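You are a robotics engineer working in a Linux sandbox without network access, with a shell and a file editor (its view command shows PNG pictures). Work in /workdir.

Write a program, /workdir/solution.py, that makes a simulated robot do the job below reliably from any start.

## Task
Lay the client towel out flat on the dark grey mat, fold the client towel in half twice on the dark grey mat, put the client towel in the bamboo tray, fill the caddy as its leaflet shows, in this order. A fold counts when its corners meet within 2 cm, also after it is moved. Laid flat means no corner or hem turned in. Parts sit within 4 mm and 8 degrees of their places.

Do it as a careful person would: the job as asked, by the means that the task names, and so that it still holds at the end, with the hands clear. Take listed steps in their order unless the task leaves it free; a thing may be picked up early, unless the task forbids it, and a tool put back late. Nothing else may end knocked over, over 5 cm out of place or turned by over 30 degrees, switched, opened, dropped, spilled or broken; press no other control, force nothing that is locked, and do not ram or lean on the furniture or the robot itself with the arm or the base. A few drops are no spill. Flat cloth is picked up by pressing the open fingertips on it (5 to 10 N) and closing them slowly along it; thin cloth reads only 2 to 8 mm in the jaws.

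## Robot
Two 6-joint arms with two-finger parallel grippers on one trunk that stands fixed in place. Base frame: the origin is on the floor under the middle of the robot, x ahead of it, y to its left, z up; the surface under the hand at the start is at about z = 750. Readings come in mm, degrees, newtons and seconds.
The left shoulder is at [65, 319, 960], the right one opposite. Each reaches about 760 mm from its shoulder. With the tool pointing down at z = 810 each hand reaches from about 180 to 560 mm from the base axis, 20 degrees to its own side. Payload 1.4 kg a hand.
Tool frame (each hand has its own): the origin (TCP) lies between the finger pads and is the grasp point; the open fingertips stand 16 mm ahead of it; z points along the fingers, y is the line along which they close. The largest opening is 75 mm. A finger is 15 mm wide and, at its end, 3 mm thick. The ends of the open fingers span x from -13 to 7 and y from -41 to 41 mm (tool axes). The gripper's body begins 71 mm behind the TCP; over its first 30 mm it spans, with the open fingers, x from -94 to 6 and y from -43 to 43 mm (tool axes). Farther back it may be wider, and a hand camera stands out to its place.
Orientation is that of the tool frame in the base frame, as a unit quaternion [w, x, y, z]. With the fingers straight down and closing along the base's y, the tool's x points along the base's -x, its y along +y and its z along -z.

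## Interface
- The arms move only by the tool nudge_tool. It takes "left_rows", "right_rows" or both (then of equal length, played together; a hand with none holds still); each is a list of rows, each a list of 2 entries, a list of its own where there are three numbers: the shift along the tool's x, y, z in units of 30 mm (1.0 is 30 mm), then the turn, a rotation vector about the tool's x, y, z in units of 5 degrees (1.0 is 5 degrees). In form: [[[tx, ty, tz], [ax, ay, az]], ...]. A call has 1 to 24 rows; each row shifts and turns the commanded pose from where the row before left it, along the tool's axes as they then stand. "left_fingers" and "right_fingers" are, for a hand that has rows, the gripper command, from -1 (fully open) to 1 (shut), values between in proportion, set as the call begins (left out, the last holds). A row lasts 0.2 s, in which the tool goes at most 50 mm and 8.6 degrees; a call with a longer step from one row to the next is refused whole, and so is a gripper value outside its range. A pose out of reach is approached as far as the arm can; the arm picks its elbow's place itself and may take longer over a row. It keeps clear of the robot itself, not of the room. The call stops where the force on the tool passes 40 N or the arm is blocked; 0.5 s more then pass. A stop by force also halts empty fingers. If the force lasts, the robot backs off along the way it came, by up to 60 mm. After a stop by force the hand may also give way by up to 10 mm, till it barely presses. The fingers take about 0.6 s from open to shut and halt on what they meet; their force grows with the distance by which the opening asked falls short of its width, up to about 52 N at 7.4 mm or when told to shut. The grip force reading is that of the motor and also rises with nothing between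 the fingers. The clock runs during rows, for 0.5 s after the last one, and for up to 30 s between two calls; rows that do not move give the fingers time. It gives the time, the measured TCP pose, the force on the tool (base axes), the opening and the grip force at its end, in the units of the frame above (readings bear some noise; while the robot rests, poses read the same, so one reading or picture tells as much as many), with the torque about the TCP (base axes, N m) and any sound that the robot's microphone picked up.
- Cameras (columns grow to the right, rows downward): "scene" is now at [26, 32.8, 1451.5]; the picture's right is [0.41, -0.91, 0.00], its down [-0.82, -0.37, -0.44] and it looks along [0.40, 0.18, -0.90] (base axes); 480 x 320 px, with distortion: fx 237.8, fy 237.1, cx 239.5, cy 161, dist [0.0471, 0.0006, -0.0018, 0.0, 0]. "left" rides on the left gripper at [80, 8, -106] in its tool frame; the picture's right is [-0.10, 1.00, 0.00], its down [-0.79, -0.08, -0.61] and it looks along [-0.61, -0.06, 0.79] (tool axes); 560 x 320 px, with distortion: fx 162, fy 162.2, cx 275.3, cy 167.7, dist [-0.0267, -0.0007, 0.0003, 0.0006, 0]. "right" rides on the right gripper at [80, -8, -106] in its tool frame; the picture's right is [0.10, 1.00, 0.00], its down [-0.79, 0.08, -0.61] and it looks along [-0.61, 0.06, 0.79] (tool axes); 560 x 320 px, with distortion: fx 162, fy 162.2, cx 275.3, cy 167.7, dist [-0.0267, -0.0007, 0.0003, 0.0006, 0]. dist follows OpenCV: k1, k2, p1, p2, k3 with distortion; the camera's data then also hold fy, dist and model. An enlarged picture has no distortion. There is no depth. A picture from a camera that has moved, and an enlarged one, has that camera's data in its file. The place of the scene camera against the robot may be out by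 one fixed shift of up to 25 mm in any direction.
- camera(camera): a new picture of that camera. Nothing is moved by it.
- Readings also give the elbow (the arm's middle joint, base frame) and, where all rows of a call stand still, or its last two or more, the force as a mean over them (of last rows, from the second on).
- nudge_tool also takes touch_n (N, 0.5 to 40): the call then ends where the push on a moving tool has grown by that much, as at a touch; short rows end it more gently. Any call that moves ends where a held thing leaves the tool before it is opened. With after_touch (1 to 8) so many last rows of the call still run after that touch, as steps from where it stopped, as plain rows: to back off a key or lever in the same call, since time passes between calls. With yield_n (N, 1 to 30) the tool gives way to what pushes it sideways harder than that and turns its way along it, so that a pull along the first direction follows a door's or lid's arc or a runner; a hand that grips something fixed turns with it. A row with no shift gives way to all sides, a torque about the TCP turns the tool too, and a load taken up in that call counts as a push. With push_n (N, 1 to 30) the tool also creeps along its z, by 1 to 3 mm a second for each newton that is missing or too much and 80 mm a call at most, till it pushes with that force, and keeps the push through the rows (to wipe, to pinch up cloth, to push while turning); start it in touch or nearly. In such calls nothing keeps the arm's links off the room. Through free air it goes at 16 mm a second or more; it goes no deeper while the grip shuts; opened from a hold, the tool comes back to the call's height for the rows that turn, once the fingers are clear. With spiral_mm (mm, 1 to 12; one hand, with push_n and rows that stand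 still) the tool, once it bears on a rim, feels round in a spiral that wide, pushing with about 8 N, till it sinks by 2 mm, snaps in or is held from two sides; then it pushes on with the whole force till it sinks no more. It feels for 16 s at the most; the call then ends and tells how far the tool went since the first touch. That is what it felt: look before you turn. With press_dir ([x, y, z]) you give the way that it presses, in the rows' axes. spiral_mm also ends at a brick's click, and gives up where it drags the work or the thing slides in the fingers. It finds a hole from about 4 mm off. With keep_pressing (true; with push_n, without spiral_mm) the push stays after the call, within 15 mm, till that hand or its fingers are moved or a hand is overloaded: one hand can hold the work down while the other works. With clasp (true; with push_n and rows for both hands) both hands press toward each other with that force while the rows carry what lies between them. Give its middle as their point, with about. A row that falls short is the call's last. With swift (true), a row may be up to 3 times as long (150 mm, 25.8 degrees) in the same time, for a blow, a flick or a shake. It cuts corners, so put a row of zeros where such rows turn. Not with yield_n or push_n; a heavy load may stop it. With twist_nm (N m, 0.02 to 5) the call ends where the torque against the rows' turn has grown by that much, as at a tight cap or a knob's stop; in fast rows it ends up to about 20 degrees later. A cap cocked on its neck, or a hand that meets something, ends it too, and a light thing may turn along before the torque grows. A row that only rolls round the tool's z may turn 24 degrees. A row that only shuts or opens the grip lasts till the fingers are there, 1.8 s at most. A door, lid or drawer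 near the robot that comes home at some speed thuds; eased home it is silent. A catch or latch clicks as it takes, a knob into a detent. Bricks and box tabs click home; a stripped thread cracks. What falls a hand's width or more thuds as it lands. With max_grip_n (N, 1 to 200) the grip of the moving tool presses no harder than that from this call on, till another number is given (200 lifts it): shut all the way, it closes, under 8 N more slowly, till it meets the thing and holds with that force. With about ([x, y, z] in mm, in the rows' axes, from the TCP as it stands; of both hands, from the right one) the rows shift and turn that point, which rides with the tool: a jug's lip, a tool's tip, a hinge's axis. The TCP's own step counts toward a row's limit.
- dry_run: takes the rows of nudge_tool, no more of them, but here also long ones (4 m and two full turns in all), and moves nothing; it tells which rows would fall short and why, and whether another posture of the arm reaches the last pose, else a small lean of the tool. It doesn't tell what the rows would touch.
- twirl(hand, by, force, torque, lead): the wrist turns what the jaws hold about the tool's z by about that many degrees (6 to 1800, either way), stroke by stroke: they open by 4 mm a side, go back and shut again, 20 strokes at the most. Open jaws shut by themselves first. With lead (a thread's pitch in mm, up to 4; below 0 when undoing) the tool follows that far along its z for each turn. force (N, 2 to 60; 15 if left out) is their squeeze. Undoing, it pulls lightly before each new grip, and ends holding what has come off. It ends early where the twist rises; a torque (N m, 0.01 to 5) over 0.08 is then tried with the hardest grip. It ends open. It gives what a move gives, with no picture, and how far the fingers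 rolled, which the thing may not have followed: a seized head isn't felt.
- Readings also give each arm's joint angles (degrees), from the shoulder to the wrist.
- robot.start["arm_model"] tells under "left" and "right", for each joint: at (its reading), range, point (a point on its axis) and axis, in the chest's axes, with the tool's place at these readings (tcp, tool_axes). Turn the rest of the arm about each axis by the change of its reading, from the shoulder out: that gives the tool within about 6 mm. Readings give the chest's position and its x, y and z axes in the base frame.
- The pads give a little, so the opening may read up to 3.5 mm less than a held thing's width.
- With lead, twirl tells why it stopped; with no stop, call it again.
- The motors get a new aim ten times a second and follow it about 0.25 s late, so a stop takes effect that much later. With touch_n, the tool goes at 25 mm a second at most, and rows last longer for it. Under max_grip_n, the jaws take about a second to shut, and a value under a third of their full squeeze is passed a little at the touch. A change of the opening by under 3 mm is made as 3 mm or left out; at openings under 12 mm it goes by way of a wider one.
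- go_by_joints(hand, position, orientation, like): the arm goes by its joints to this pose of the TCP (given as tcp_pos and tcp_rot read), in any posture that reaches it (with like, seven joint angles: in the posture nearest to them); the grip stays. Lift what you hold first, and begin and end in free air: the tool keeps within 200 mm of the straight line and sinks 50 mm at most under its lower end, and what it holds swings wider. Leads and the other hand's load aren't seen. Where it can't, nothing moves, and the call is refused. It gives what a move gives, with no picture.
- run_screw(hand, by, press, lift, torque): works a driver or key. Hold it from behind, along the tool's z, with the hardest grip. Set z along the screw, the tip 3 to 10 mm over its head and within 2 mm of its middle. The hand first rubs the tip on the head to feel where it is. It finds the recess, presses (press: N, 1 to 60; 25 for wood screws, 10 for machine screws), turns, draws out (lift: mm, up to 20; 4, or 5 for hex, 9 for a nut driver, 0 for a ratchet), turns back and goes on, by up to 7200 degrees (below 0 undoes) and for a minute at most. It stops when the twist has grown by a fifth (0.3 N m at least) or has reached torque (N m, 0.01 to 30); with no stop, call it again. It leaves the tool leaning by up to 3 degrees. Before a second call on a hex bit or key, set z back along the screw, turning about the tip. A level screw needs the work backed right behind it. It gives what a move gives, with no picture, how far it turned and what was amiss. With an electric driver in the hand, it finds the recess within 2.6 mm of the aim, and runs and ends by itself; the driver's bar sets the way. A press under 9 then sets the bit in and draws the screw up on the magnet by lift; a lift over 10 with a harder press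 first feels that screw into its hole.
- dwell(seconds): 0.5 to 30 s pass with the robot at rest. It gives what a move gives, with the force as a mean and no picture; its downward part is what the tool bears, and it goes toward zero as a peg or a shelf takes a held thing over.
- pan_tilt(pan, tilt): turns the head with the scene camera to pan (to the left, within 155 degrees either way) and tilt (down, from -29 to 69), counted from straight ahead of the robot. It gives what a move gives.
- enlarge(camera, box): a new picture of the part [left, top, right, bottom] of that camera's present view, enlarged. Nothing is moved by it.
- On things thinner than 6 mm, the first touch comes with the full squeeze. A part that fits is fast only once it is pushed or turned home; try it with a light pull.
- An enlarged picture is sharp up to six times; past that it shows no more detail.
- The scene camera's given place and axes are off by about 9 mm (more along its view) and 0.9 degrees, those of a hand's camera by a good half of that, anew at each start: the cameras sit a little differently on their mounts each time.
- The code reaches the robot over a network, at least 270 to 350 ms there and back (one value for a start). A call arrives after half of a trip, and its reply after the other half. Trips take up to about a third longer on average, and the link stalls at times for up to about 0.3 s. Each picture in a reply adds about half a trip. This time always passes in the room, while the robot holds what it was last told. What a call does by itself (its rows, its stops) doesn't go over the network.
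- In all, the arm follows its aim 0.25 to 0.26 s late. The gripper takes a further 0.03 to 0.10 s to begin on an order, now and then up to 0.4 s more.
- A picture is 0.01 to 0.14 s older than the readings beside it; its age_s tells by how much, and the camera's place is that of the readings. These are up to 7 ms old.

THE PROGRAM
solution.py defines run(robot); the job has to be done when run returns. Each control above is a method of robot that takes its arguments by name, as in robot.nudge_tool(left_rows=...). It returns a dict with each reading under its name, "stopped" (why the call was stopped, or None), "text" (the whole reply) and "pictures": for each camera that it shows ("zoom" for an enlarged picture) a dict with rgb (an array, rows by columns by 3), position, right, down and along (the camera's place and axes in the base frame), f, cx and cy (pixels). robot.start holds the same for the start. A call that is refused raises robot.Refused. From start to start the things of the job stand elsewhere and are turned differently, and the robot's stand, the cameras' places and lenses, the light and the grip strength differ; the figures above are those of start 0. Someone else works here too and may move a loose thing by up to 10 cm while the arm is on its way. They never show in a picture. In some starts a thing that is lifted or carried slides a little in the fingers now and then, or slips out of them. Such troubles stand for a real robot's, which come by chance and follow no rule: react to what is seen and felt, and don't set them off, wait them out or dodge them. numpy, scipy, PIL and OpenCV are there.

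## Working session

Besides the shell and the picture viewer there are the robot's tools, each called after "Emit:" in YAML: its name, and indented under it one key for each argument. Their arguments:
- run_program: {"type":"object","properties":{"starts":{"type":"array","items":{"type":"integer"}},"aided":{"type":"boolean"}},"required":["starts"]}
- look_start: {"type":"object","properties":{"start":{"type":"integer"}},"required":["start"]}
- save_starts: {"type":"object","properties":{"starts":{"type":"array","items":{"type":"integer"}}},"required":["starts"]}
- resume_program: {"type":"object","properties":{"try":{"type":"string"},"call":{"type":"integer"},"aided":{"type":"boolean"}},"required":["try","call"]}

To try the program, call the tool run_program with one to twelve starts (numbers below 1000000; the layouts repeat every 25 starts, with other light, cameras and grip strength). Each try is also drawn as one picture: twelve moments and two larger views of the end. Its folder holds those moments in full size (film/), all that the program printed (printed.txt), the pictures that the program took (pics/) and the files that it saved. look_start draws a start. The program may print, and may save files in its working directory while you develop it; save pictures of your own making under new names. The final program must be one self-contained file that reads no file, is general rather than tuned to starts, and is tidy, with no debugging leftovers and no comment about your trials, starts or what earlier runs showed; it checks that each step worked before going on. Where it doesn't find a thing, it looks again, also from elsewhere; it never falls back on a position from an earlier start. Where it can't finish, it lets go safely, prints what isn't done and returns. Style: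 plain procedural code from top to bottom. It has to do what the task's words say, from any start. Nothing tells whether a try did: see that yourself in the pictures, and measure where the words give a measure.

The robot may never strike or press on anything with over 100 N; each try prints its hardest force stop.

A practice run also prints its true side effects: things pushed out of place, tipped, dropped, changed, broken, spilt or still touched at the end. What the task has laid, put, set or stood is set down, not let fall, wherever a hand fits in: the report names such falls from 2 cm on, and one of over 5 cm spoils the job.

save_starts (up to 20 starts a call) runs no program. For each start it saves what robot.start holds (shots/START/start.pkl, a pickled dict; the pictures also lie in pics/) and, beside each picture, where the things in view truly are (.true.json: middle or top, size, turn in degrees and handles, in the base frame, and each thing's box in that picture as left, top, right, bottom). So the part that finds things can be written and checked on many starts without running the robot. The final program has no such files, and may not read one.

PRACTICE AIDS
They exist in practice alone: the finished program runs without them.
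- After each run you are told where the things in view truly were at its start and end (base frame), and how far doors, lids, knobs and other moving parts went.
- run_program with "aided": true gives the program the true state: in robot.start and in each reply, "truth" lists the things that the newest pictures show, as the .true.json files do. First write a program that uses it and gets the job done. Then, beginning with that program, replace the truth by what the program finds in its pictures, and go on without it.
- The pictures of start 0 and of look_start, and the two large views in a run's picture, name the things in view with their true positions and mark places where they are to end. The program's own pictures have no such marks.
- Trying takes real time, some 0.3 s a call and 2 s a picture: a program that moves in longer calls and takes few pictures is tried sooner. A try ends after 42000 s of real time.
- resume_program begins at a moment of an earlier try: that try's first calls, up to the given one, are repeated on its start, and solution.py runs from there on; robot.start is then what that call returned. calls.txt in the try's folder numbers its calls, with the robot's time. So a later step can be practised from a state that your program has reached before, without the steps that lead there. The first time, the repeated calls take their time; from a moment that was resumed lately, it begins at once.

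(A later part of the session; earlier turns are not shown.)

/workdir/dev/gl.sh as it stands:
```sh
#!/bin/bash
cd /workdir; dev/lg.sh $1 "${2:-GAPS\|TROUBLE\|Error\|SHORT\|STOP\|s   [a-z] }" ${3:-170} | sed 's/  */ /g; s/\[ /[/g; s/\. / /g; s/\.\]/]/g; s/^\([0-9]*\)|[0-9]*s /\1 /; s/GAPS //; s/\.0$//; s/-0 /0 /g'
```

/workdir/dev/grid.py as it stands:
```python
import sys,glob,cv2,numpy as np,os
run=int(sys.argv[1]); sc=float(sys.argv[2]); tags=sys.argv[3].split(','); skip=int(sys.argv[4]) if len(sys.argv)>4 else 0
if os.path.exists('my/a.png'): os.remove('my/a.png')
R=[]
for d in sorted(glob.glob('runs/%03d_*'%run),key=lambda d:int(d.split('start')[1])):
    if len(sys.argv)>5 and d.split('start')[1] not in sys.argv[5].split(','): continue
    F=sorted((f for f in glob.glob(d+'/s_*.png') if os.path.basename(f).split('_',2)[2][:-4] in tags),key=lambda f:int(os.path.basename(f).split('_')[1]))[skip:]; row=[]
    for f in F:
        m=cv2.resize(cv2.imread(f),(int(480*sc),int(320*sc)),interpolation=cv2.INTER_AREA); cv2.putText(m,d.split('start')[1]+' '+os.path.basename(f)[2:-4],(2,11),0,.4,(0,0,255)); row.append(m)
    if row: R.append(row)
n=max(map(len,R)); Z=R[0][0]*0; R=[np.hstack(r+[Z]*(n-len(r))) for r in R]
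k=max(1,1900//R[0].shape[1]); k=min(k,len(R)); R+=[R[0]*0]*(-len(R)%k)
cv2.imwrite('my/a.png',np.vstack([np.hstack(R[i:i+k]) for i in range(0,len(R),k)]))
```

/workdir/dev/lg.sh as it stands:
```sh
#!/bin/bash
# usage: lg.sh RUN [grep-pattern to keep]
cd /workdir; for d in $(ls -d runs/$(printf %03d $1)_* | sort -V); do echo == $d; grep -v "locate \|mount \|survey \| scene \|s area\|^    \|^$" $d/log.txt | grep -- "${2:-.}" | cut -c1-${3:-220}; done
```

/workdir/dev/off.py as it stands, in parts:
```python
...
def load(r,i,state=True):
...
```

View /workdir/my/a.png

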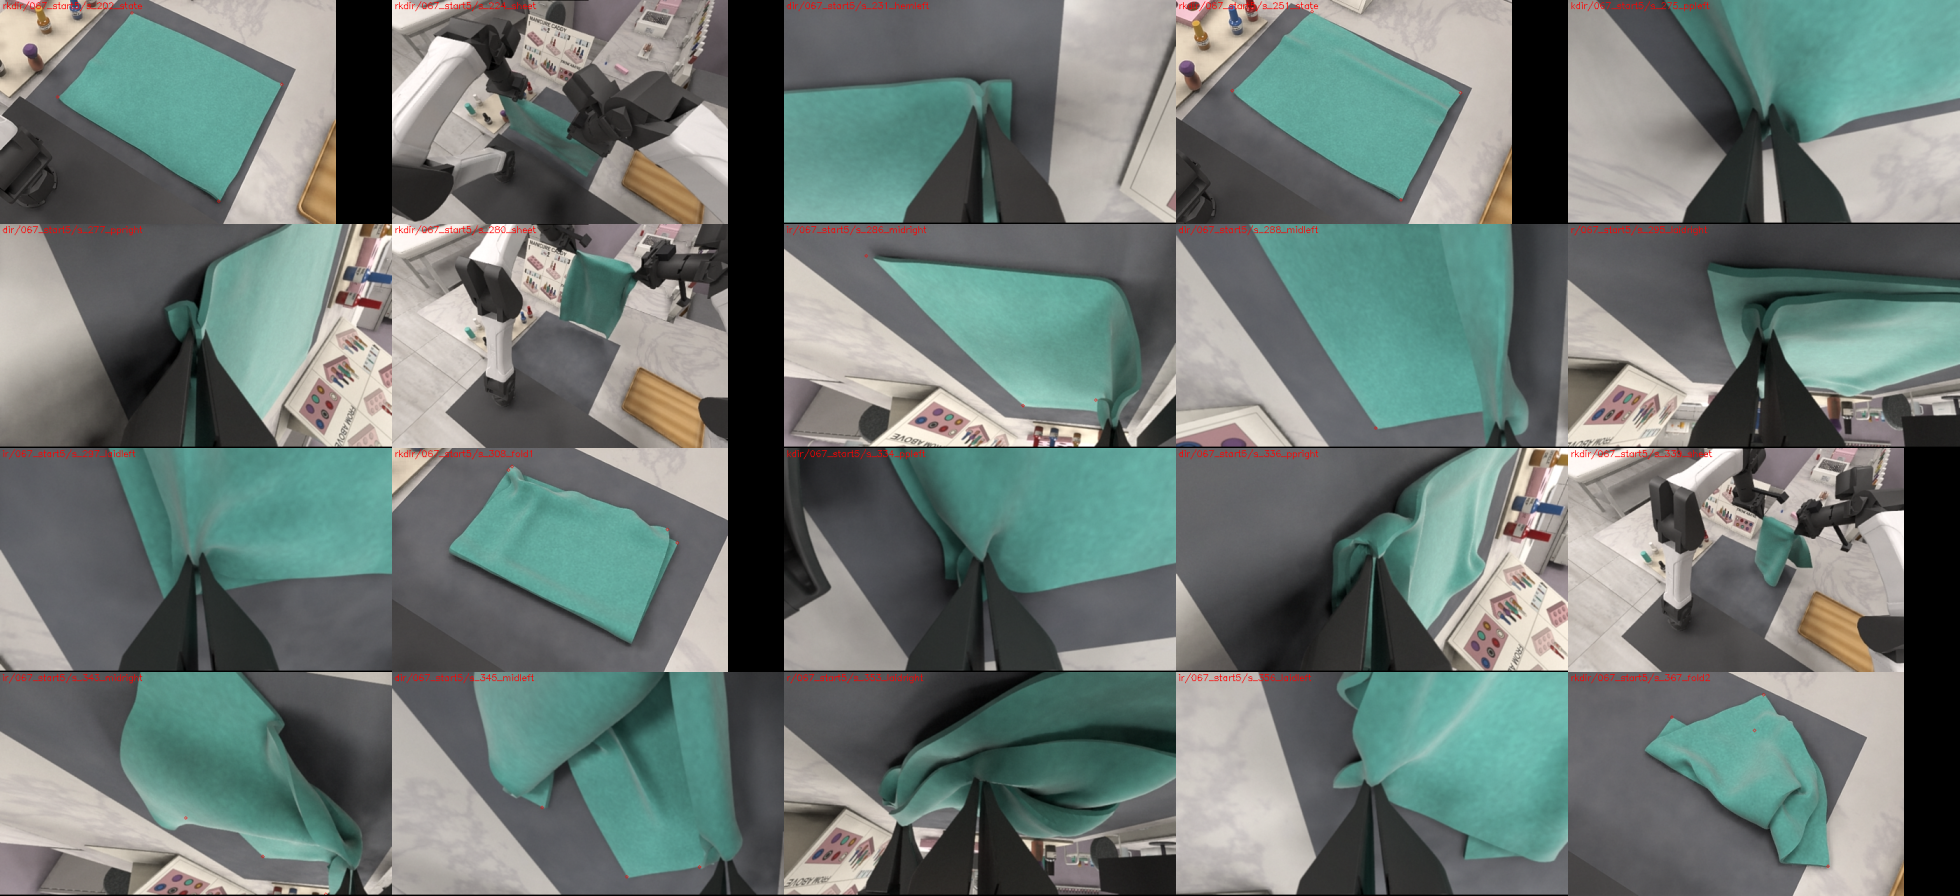

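```bash
cd /workdir; for d in $(ls -d runs/0[3-6]*_* | sort -V); do l=$(grep -h "GAPS \(fold\|tray\)" $d/log.txt 2>/dev/null | sed 's/^[0-9]*|[0-9]*s GAPS //; s/  */ /g; s/\[ /[/g; s/\. / /g; s/\.\]/]/g; s/-0 /0 /g; s/ z \[[^]]*\]//; s/\.0$//' | sed 's/^\([a-z0-9]*\) \[[0-9]\{3\} [^]]*\]/\1/' | tr '\n' ';'); [ -n "$l" ] && echo "${d#runs/0}: $l" | cut -c1-520; done | grep -v "^6[4-7]"; grep -h "pinch left" runs/064_*/log.txt | grep " 4\. \]\| 4\.\]" | sed 's/.* w //' | tr '\n' ' '; cat dev/g2.py | head -30
```

```text
30_start14: fold1 [(0, 3, [-6.0, -10.0]), (1, 2, [23.0, -5.0])];fold2 [(0, 1, [-28.0, -10.0]), (0, 3, [-7.0, -9.0]), (1, 3, [21.0, 1.0])];
31_start14: fold1 [(0, 3, [-5.0, 5.0]), (1, 2, [-9.0, 11.0])];fold2 [(0, 3, [-2.0, 7.0]), (1, 2, [-7.0, 16.0])];
32_start14: fold1 [(0, 3, [-6.0, 4.0]), (1, 2, [-8.0, 9.0])];fold2 [(0, 1, [-14.0, 28.0]), (0, 2, [-44.0, 54.0]), (0, 3, [-20.0, 21.0]), (1, 2, [-29.0, 26.0]), (1, 3, [-6.0, -7.0]), (2, 3, [24.0, -34.0])];
33_start14: fold2 [(0, 1, [1.0, 79.0]), (0, 3, [-4.0, 5.0]), (1, 2, [5.0, 12.0]), (1, 3, [-5.0, -74.0]), (2, 3, [-9.0, -86.0])];
34_start14: fold2 [(0, 1, [-5.0, -4.0]), (0, 2, [-9.0, 17.0]), (0, 3, [-6.0, 1.0]), (1, 2, [-4.0, 21.0]), (1, 3, [-1.0, 5.0]), (2, 3, [3.0, -16.0])];
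35_start14: fold2 [(0, 1, [8.0, 13.0]), (0, 2, [1.0, 22.0]), (0, 3, [0.0, -17.0]), (1, 2, [-7.0, 9.0]), (1, 3, [-7.0, -30.0]), (2, 3, [-0.0, -39.0])];
37_start14: fold2 [(0, 1, [5.0, -14.0]), (0, 2, [-2.0, -4.0]), (0, 3, [5.0, -22.0]), (1, 2, [-7.0, 10.0]), (1, 3, [0.0, -8.0]), (2, 3, [7.0, -18.0])];
39_start0: fold1 [-12 -3] [-7 -8] [-1 389] max 392;fold2 [-11 -3] [-3 -14] [-4 6] max 14;tray [-11 -15] [5 -12] [-7 -15] max 27;
39_start1: fold1 [6 5] [-5 4] [-7 384] max 388;fold2 [5 3] [-7 -20] [13 9] max 21;tray [4 -19] [-4 -3] [6 -23] max 26;
39_start2: fold1 [-19 1] [-8 -5] [-24 387] max 388;fold2 [-18 1] [-10 -20] [-3 15] max 22;tray [-24 7] [2 -19] [-22 16] max 27;
39_start3: fold1 [-12 0] [-7 -1] [-4 390] max 390;fold2 [-12 0] [-2 -14] [-7 8] max 14;tray [-12 -35] [-1 -4] [-13 -40] max 46;
39_start4: fold1 [-14 -1] [-11 -2] [-15 381] max 382;fold2 [-15 -1] [0 -117] [-5 112] max 117;tray [-5 -36] [-8 -106] [8 41] max 106;
39_start6: fold1 [-15 3] [-8 1] [-8 391] max 392;fold2 [-14 3] [-5 -23] [-6 13] max 24;
39_start10: fold1 [-16 2] [-14 3] [-8 390] max 394;fold2 [-16 2] [-13 -26] [10 22] max 33;tray [-69 -182] [-11 -18] [-47 -207] max 232;
39_start14: fold1 [-11 -1] [-7 -2] [-7 389] max 390;fold2 [-11 -0] [0 -14] [-8 8] max 14;tray [-10 -3] [-3 -13] [3 -2] max 16;
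42_start0: fold1 [-23 -14] [-30 -19] [2 392] max 407;fold2 [-16 35] [-32 -19] [1 35] max 38;
43_start0: fold1 [-11 -4] [-21 2] [22 -391] max 392;fold2 [-9 -5] [-18 15] [24 -4] max 33;
44_start0: tray [-7 -5] [-11 21] [24 -16] max 33;
45_start0: fold1 [87 10] [84 -3] [-42 -378] max 409;fold2 [84 -3] [185 131] [-95 -146] max 229;
46_start6: fold2 [-8 1] [0 24] [-4 -29] max 30;
47_start0: fold1 [-1 8] [-2 19] [-5 -396] max 404;fold2 [-2 9] [-2 8] [8 13] max 22;
48_start0: fold1 [56 11] [39 13] [-16 -395] max 412;fold2 [59 10] [44 0] [-1 -15] max 65;tray [62 8] [49 11] [-8 -33] max 81;
52_start0: fold1 [75 1] [56 3] [-28 -386] max 400;fold2 [69 -2] [-47 209] [88 -226] max 243;
55_start0: fold1 [-7 -8] [21 15] [-5 -393] max 393;fold2 [-1 3] [-12 16] [43 -26] max 53;
56_start0: fold1 [-2 3] [-4 8] [-7 -392] max 395;
59_start0: fold1 [-6 3] [-6 9] [-13 -395] max 398;fold2 [-5 4] [16 174] [-9 -181] max 185;tray [-5 -2] [26 169] [-20 -181] max 182;
60_start0: fold1 [-6 3] [-6 9] [-13 -395] max 398;fold2 [-5 3] [11 62] [-3 -85] max 88;tray [-5 2] [4 13] [0 -7] max 14;
61_start0: fold1 [-6 3] [-6 9] [-13 -395] max 398;fold2 [-5 4] [21 42] [-19 -95] max 100;tray [-5 0] [2 18] [-4 -15] max 18;
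62_start0: fold1 [-6 3] [-6 9] [-13 -395] max 398;fold2 [-7 4] [17 15] [-9 -11] max 23;
63_start0: fold2 [-7 4] [17 15] [-9 -11] max 23;
9.0 7.4 6.2 6.5 7.1 10.5 8.5 6.7 8.4 def side_pose(xy, z, way, lean, width):
    """lower fingertip (inner face) at xy,z ; fingers point along way"""
    yaw = heading(way) - 90
    e = at_height(way * np.cos(np.radians(lean)), np.sin(np.radians(lean)))
    return leaning_pose(at_height(xy, TABLE_Z + z) + e * width / 2, wrap(2 * yaw) / 2, lean * way, 16)
def sz(tag, y, half=130):
    save(tag, zoom(look('scene'), [at_height([390, y] + half * SQUARE, z) for z in (750, 800)]))
def spine_grip(hand, t, sign, lean, w, depth):
    middle, size, yaw = frame_around(t['outline']); way = -sign * direction(yaw + 90); nose = middle - way * size[1] / 2
    note('NOSE', nose, way, size, [solve_arm(hand, to_reading(hand, side_pose(nose - d * way, 2, way, lean, w)))[1] for d in (0, 150, 300)])
    travel(hand, side_pose(nose - 25 * way, 60, way, lean, w), width=w); locate_hand(look(hand))
    move({hand: side_pose(nose - 15 * way, 14, way, lean, w)}, soft=True); settle([hand], 2)
    move({hand: side_pose(nose - 15 * way, -12, way, lean, w)}, step=4, touch_n=6)
    z = 2 + difference(side_pose(nose - 15 * way, 2, way, lean, w), hand_pose(hand))[2]; note('touch z', z)
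    move({hand: [side_pose(nose + d * way, z, way, lean, w) for d in (-15, depth)]}, step=5, hold=1); sz('under', nose[1] + 60 * way[1]); gaps('under')
    for ww in np.linspace(w, 8, 4)[1:]:
        move({hand: side_pose(nose + depth * way, z + 1, way, lean, ww)}, width=ww)
    shift([hand], 0, hold=3, width=0, max_grip_n=200); note('w', opening(hand)); sz('shut', nose[1] + 60 * way[1]); hv('shut', hand); gaps('shut')
    return nose + depth * way, way
def page1(towel, width=60, tail=5, s=9, over=0, inset=24, low=18):
    c = corners_of(towel['outline']); along = unit(c[2] - c[1]); way = direction(heading(along) + 90); hands = ['right', 'left']
    tips = dict(right=c[1], left=c[2]); A = {}; rel = {}
    for h in hands:
        T = cloth_pose(h, tips[h] - SIDE[h] * inset * along + (tail + width / 2) * way, heading(-SIDE[h] * along), 0)[1]
        pinch(h, T, width); A[h] = yaw_and_lean(h, T); rel[h] = (fingertips(h)[:2] - tips[h]) @ np.c_[way, along]
    note('rel', rel); gaps('f1pinched'); P = {h: fingertips(h)[:2] for h in hands}
    move({h: [aloft(h, P[h] + far * way, z, A[h][0], A[h][1:]) for far, z in ((15, 35), (55, 75), (100, 88))] for h in hands}, step=14)
    check_hold(hands); E = {}
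    for h in hands:
        o = see_towel('mid' + h, TABLE_Z + 4, h)['outline']; E[h] = o[np.argmax(o @ [-1, SIDE[h]])]
```

```bash
cd /workdir; dev/gl.sh 39 "GAPS fold2" | grep -v == ; ls runs/039_start1 | tr '\n' ' '; sed -n '/^def fold_crosswise/,/^def /p' runs/039_start1/solution.py;  sed -n '/^def fold_lengthwise/,/^def /p;/^def take_both/,/^def /p;/^def lay_out/,/^def /p' runs/039_start1/solution.py; python3 dev/grid.py 39 0.8 fold1,fold2
```

```text
274 fold2 [313 69 753] [-11 -3] [-3 -14] [-4 6] z [3 7 15 22] max 14
285 fold2 [275 37 753] [5 3] [-7 -20] [13 9] z [3 9 14 21] max 21
645 fold2 [289 48 753] [-18 1] [-10 -20] [-3 15] z [3 4 14 22] max 22
723 fold2 [290 115 753] [-12 0] [-2 -14] [-7 8] z [3 8 13 20] max 14
475 fold2 [320 72 753] [-15 -1] [0 -117] [-5 112] z [3 6 15 33] max 117
289 fold2 [328 59 753] [-14 3] [-5 -23] [-6 13] z [3 9 11 27] max 24
486 fold2 [315 57 753] [-16 2] [-13 -26] [10 22] z [3 7 15 22] max 33
768 fold2 [301 89 753] [-11 -0] [0 -14] [-8 8] z [3 8 14 20] max 14
calls.txt cp_flat0.pkl cp_stack0.pkl cp_strip0.pkl film.png log.txt printed.txt s_062_sight.png s_072_held.png s_115_state.png s_129_tail.png s_141_sheet.png s_156_state.png s_176_sheet.png s_190_state.png s_210_sheet.png s_225_state.png s_246_sheet.png s_259_fold1.png s_272_mid.png s_284_fold2.png s_287_k2s.png s_291_k2h.png s_304_c1right.png s_311_c2right.png s_319_tray.png s_323_k3h.png s_341_state.png solution.py v def fold_crosswise(strip):
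    """Pinch the strip's left end and turn it over on to the right end like a page."""
    aside, over = DEV.get("aside", 55), DEV.get("over", 0)
    start, yaw = end_of(strip, 1, aside)
    way = direction(yaw - 90)
    pinch("left", aloft("left", start + 40 * way, 0, yaw))
    gaps("f2pinched")  # dev
    move({"left": [aloft("left", start + far * way, height, yaw) for far, height in ((45, 40), (85, 100), (150, 122))]}, step=14)
    check_hold(["left"])
    end, yaw = end_of(see_towel("mid", TABLE_Z + 7), -1, aside)
    note("ENDS", start, end, yaw, "w", opening("left"))  # dev
    way = direction(yaw - 90)
    move({"left": [aloft("left", end + (over - short) * way, height, yaw) for short, height in ((195, 122), (135, 95), (95, 58), (80, 30))]}, step=14, soft=True)
    settle(["left"], 2)
    check_hold(["left"])
    gaps("f2laid")  # dev
    shift(["left"], at_height(32 * way, 0), step=11, width=75, hold=2)
    shift(["left"], at_height(53 * way, 4), step=8)


def slide_tray(place):
def take_both(points, yaws, ends, width=70, freedom=90):
    """Pinch the towel with the right and the left hand. Gives the poses in which to let it go at the ends."""
    rotation = wrap(heading(ends[1] - ends[0]) - heading(points[1] - points[0]))
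    plans = {hand: plan_pinch(hand, *place, rotation, freedom) for hand, *place in zip(("right", "left"), points, yaws, ends)}
    for hand in plans:
        note("plan", hand, rotation, yaw_and_lean(hand, plans[hand][0]), yaw_and_lean(hand, plans[hand][1]))  # dev
        pinch(hand, plans[hand][0], width)
    return {hand: plans[hand][1] for hand in plans}


def fingertips(hand):
def lay_out(lasts, depth, run_in):
    """Lift the towel till it hangs by depth from the hands, and draw it down on to the table.

    The hands come to their last poses from the far end of the vector run_in."""
    hands = list(lasts)
    first, last = ({hand: yaw_and_lean(hand, poses[hand]) for hand in hands} for poses in (S["goal"], lasts))
    starts, ends = (np.array([apply(poses[hand], [0, 0, 16])[:2] for hand in hands]) for poses in (S["goal"], lasts))
    was, along = starts[-1] - starts[0], ends[-1] - ends[0]
    before = np.r_[starts.mean(0), length(was), heading(along) + wrap(heading(was) - heading(along))]
    after = np.r_[ends.mean(0) + run_in, length(along), heading(along)]
    paths = {hand: [raised(hand, S["goal"][hand], TABLE_Z + 80)] for hand in hands}
    for share, height in ((0, 0.75 * depth), (0, depth + 30), (1 / 3, depth + 40), (2 / 3, depth + 40), (1, depth + 25)):
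        x, y, span, angle = before + share * (after - before)
        for hand, sign in zip(hands, (-1, 1)):
            yaw, *lean = first[hand] + share * (last[hand] - first[hand])
            paths[hand].append(aloft(hand, [x, y] + sign * span / 2 * direction(angle), height, yaw, np.multiply(lean, span < 250)))
    move(paths, step=22, hold=5)
    v = look("scene"); tw("sheet"); save("sheet", zoom(v, [at_height(e + run_in + 70 * q, z) for e in ends for q in SQUARE for z in (750, 800 + depth)])); note("F", S["reply"]["left_ft_force"], S["reply"]["right_ft_force"], opening("left"), opening("right"), *[difference(S["goal"][h], hand_pose(h))[:3] for h in hands])  # dev
    check_hold(hands)
    way = (length(run_in) - 10, depth + 5), (depth - 30, depth - 25), (60, 50), (20, 20), (0, 12)
    move({hand: [aloft(hand, end + ahead * unit(run_in), height, last[hand][0], last[hand][1:] * (ahead < 100 or span < 250))
                 for ahead, height in way] for hand, end in zip(hands, ends)}, step=18, soft=True)
    settle(hands, 3, 2)


def work_edge():
def fold_lengthwise(middles):
    """Lift the towel by the middles of its short hems, so that its halves hang together, and lay it down open side first."""
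    along = unit(middles[1] - middles[0])
    points = middles + 22 * np.array([along, -along])
    yaws = [heading(along) + DEV.get("skew", 0)] * 2
    lasts = take_both(points, yaws, across_mat(50, 22, length(points[1] - points[0])), 60, 0)
    lay_out(lasts, 130, (-210, 0))
    let_go(list(lasts), 50)


def end_of(towel, sign, aside):
```

View /workdir/my/a.png

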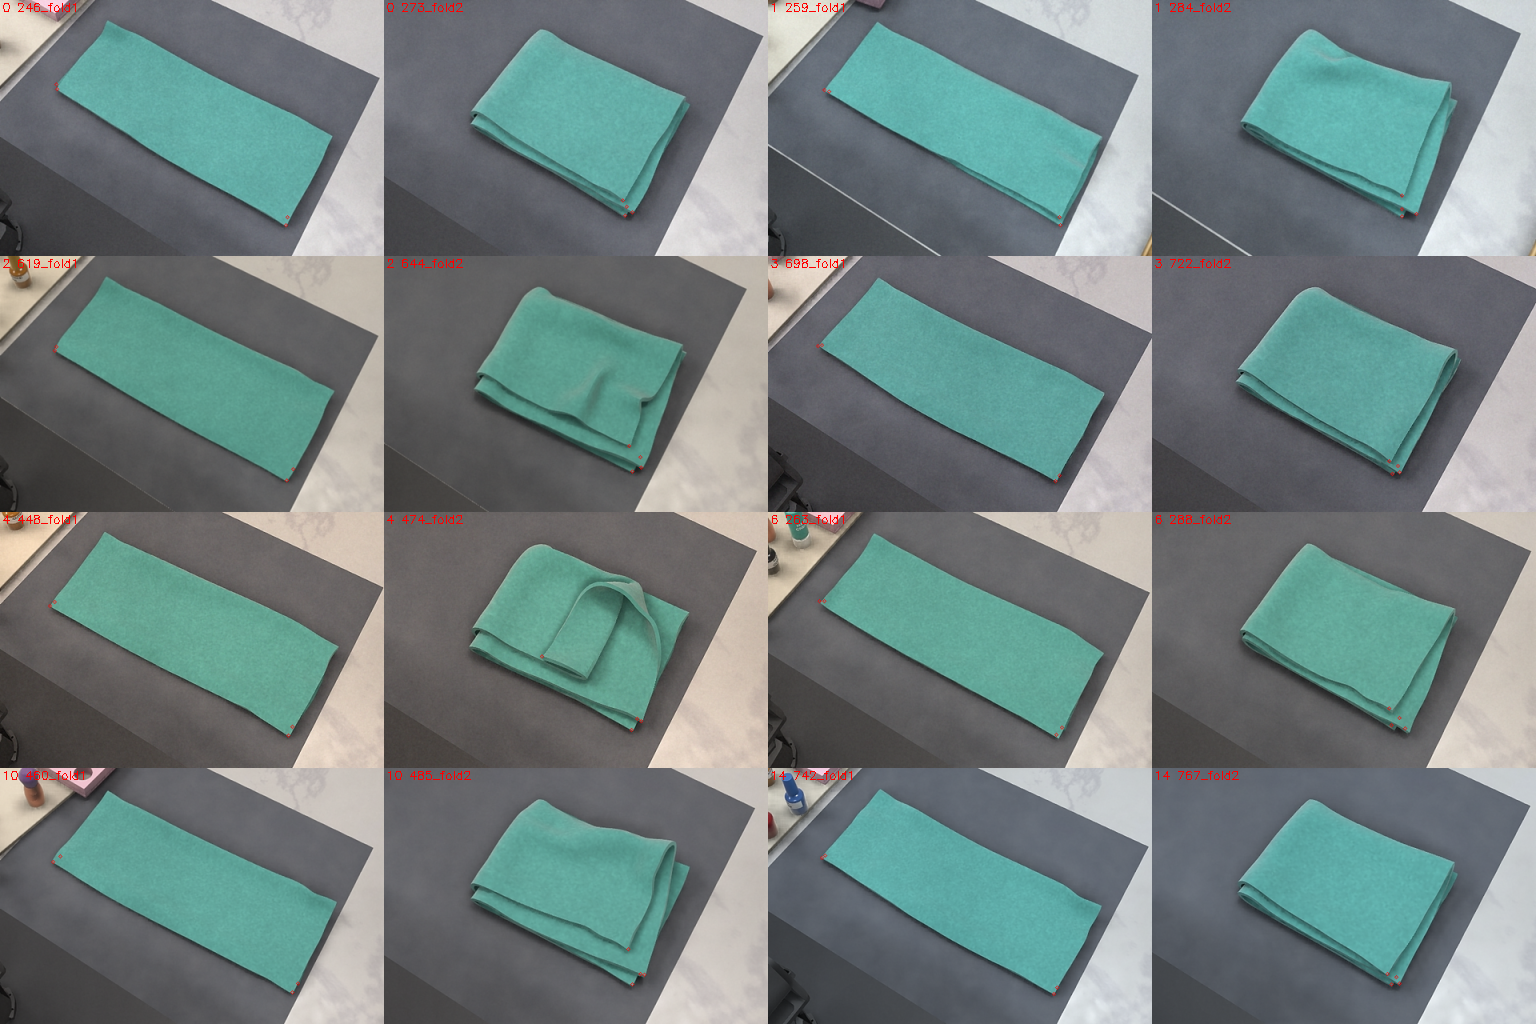

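```bash
cd /workdir; grep "again\|tray \|TROUBLE\|survey" runs/064_start3/log.txt | cut -c1-150 | sed 's/  */ /g' | head -20; for s in 2 5 9; do python3 - <<E
import pickle,glob,os
last={}
for f in sorted(glob.glob('/workdir/runs/064_start$s/v/*.pkl'),key=lambda f:int(os.path.basename(f)[:-4])):
    t=pickle.load(open(f,'rb'))['truth']
    for n,d in t.items():
        if 'tilt' in d and 'centre' in d:
            c=tuple(round(x) for x in d['centre'])
            if n in last and max(abs(a-b) for a,b in zip(c,last[n][0]))>6 and 'tray' not in n and 'towel' not in n: print($s,n,last[n],os.path.basename(f),c,d['tilt'])
            last[n]=(c,os.path.basename(f))
E
done; ls runs/064_start3/pics | tail -12 | tr '\n' ' '
```

```text
7|11s survey [378. 307. -1.] [390. -23. 15.] [470. 680. -8.] [55. 92.6 74.2]
44|72s again caddy [470.6 681. -8.2] [470. 682.5 -8.2] 0.75
101|200s TROUBLE the base coat is not where it was
105|210s again caddy [470.6 681. -8.2] [470. 682.5 -8.2] 0.74
126|264s again tray [382. -24.7 14.6] [365. -17.5 14.6] 0.59
131|274s tray [364.3 -14.5 15.5] [ 378. -235. 90.] 756.34 3.8
138|287s again tray [ 378. -235. 90.] [ 362.5 -215. 82. ] 0.72
143|297s tray [ 361.4 -215.1 81.2] [ 378. -235. 90.] 760.36 3.8
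150|308s again tray [ 378. -235. 90.] [ 360. -225. 86.] 0.72
155|318s tray [ 358.4 -221.3 87.5] [ 378. -235. 90.] 759.61 3.8
162|328s again tray [ 378. -235. 90.] [ 357.5 -232.5 86. ] 0.69
167|337s tray [ 355.6 -232.4 85.7] [ 378. -235. 90.] 774.3 0.0
173|344s again tray [ 355.6 -232.4 85.7] [ 357.5 -235. 85.7] 0.7
178|355s tray [ 357.9 -233.8 86. ] [ 378. -235. 90.] 759.74 3.9
 raise Failed("the tray could not be slid")
<run_path>.Failed: the tray could not be slid
2 top coat bottle ((304, 450, 764), '64.pkl') 73.pkl (295, 489, 917) 2
2 top coat bottle ((295, 489, 917), '74.pkl') 83.pkl (269, 558, 797) 0
2 cherry polish bottle ((376, 439, 764), '84.pkl') 95.pkl (332, 566, 919) 2
2 cherry polish bottle ((332, 566, 919), '96.pkl') 106.pkl (361, 637, 797) 0
2 small oil bottle ((355, 545, 797), '444.pkl') 449.pkl (331, 595, 772) 90
5 nail prep bottle ((428, 533, 797), '285.pkl') 290.pkl (418, 586, 772) 90
9 cherry polish bottle ((383, 418, 797), '485.pkl') 493.pkl (383, 430, 799) 17
9 cherry polish bottle ((383, 430, 799), '494.pkl') 499.pkl (382, 472, 772) 90
177_right.json 177_right.png 178_zoom.json 178_zoom.png 190_right.json 190_right.png 191_zoom.json 191_zoom.png 202_right.json 202_right.png 203_zoom.json 203_zoom.png 
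```

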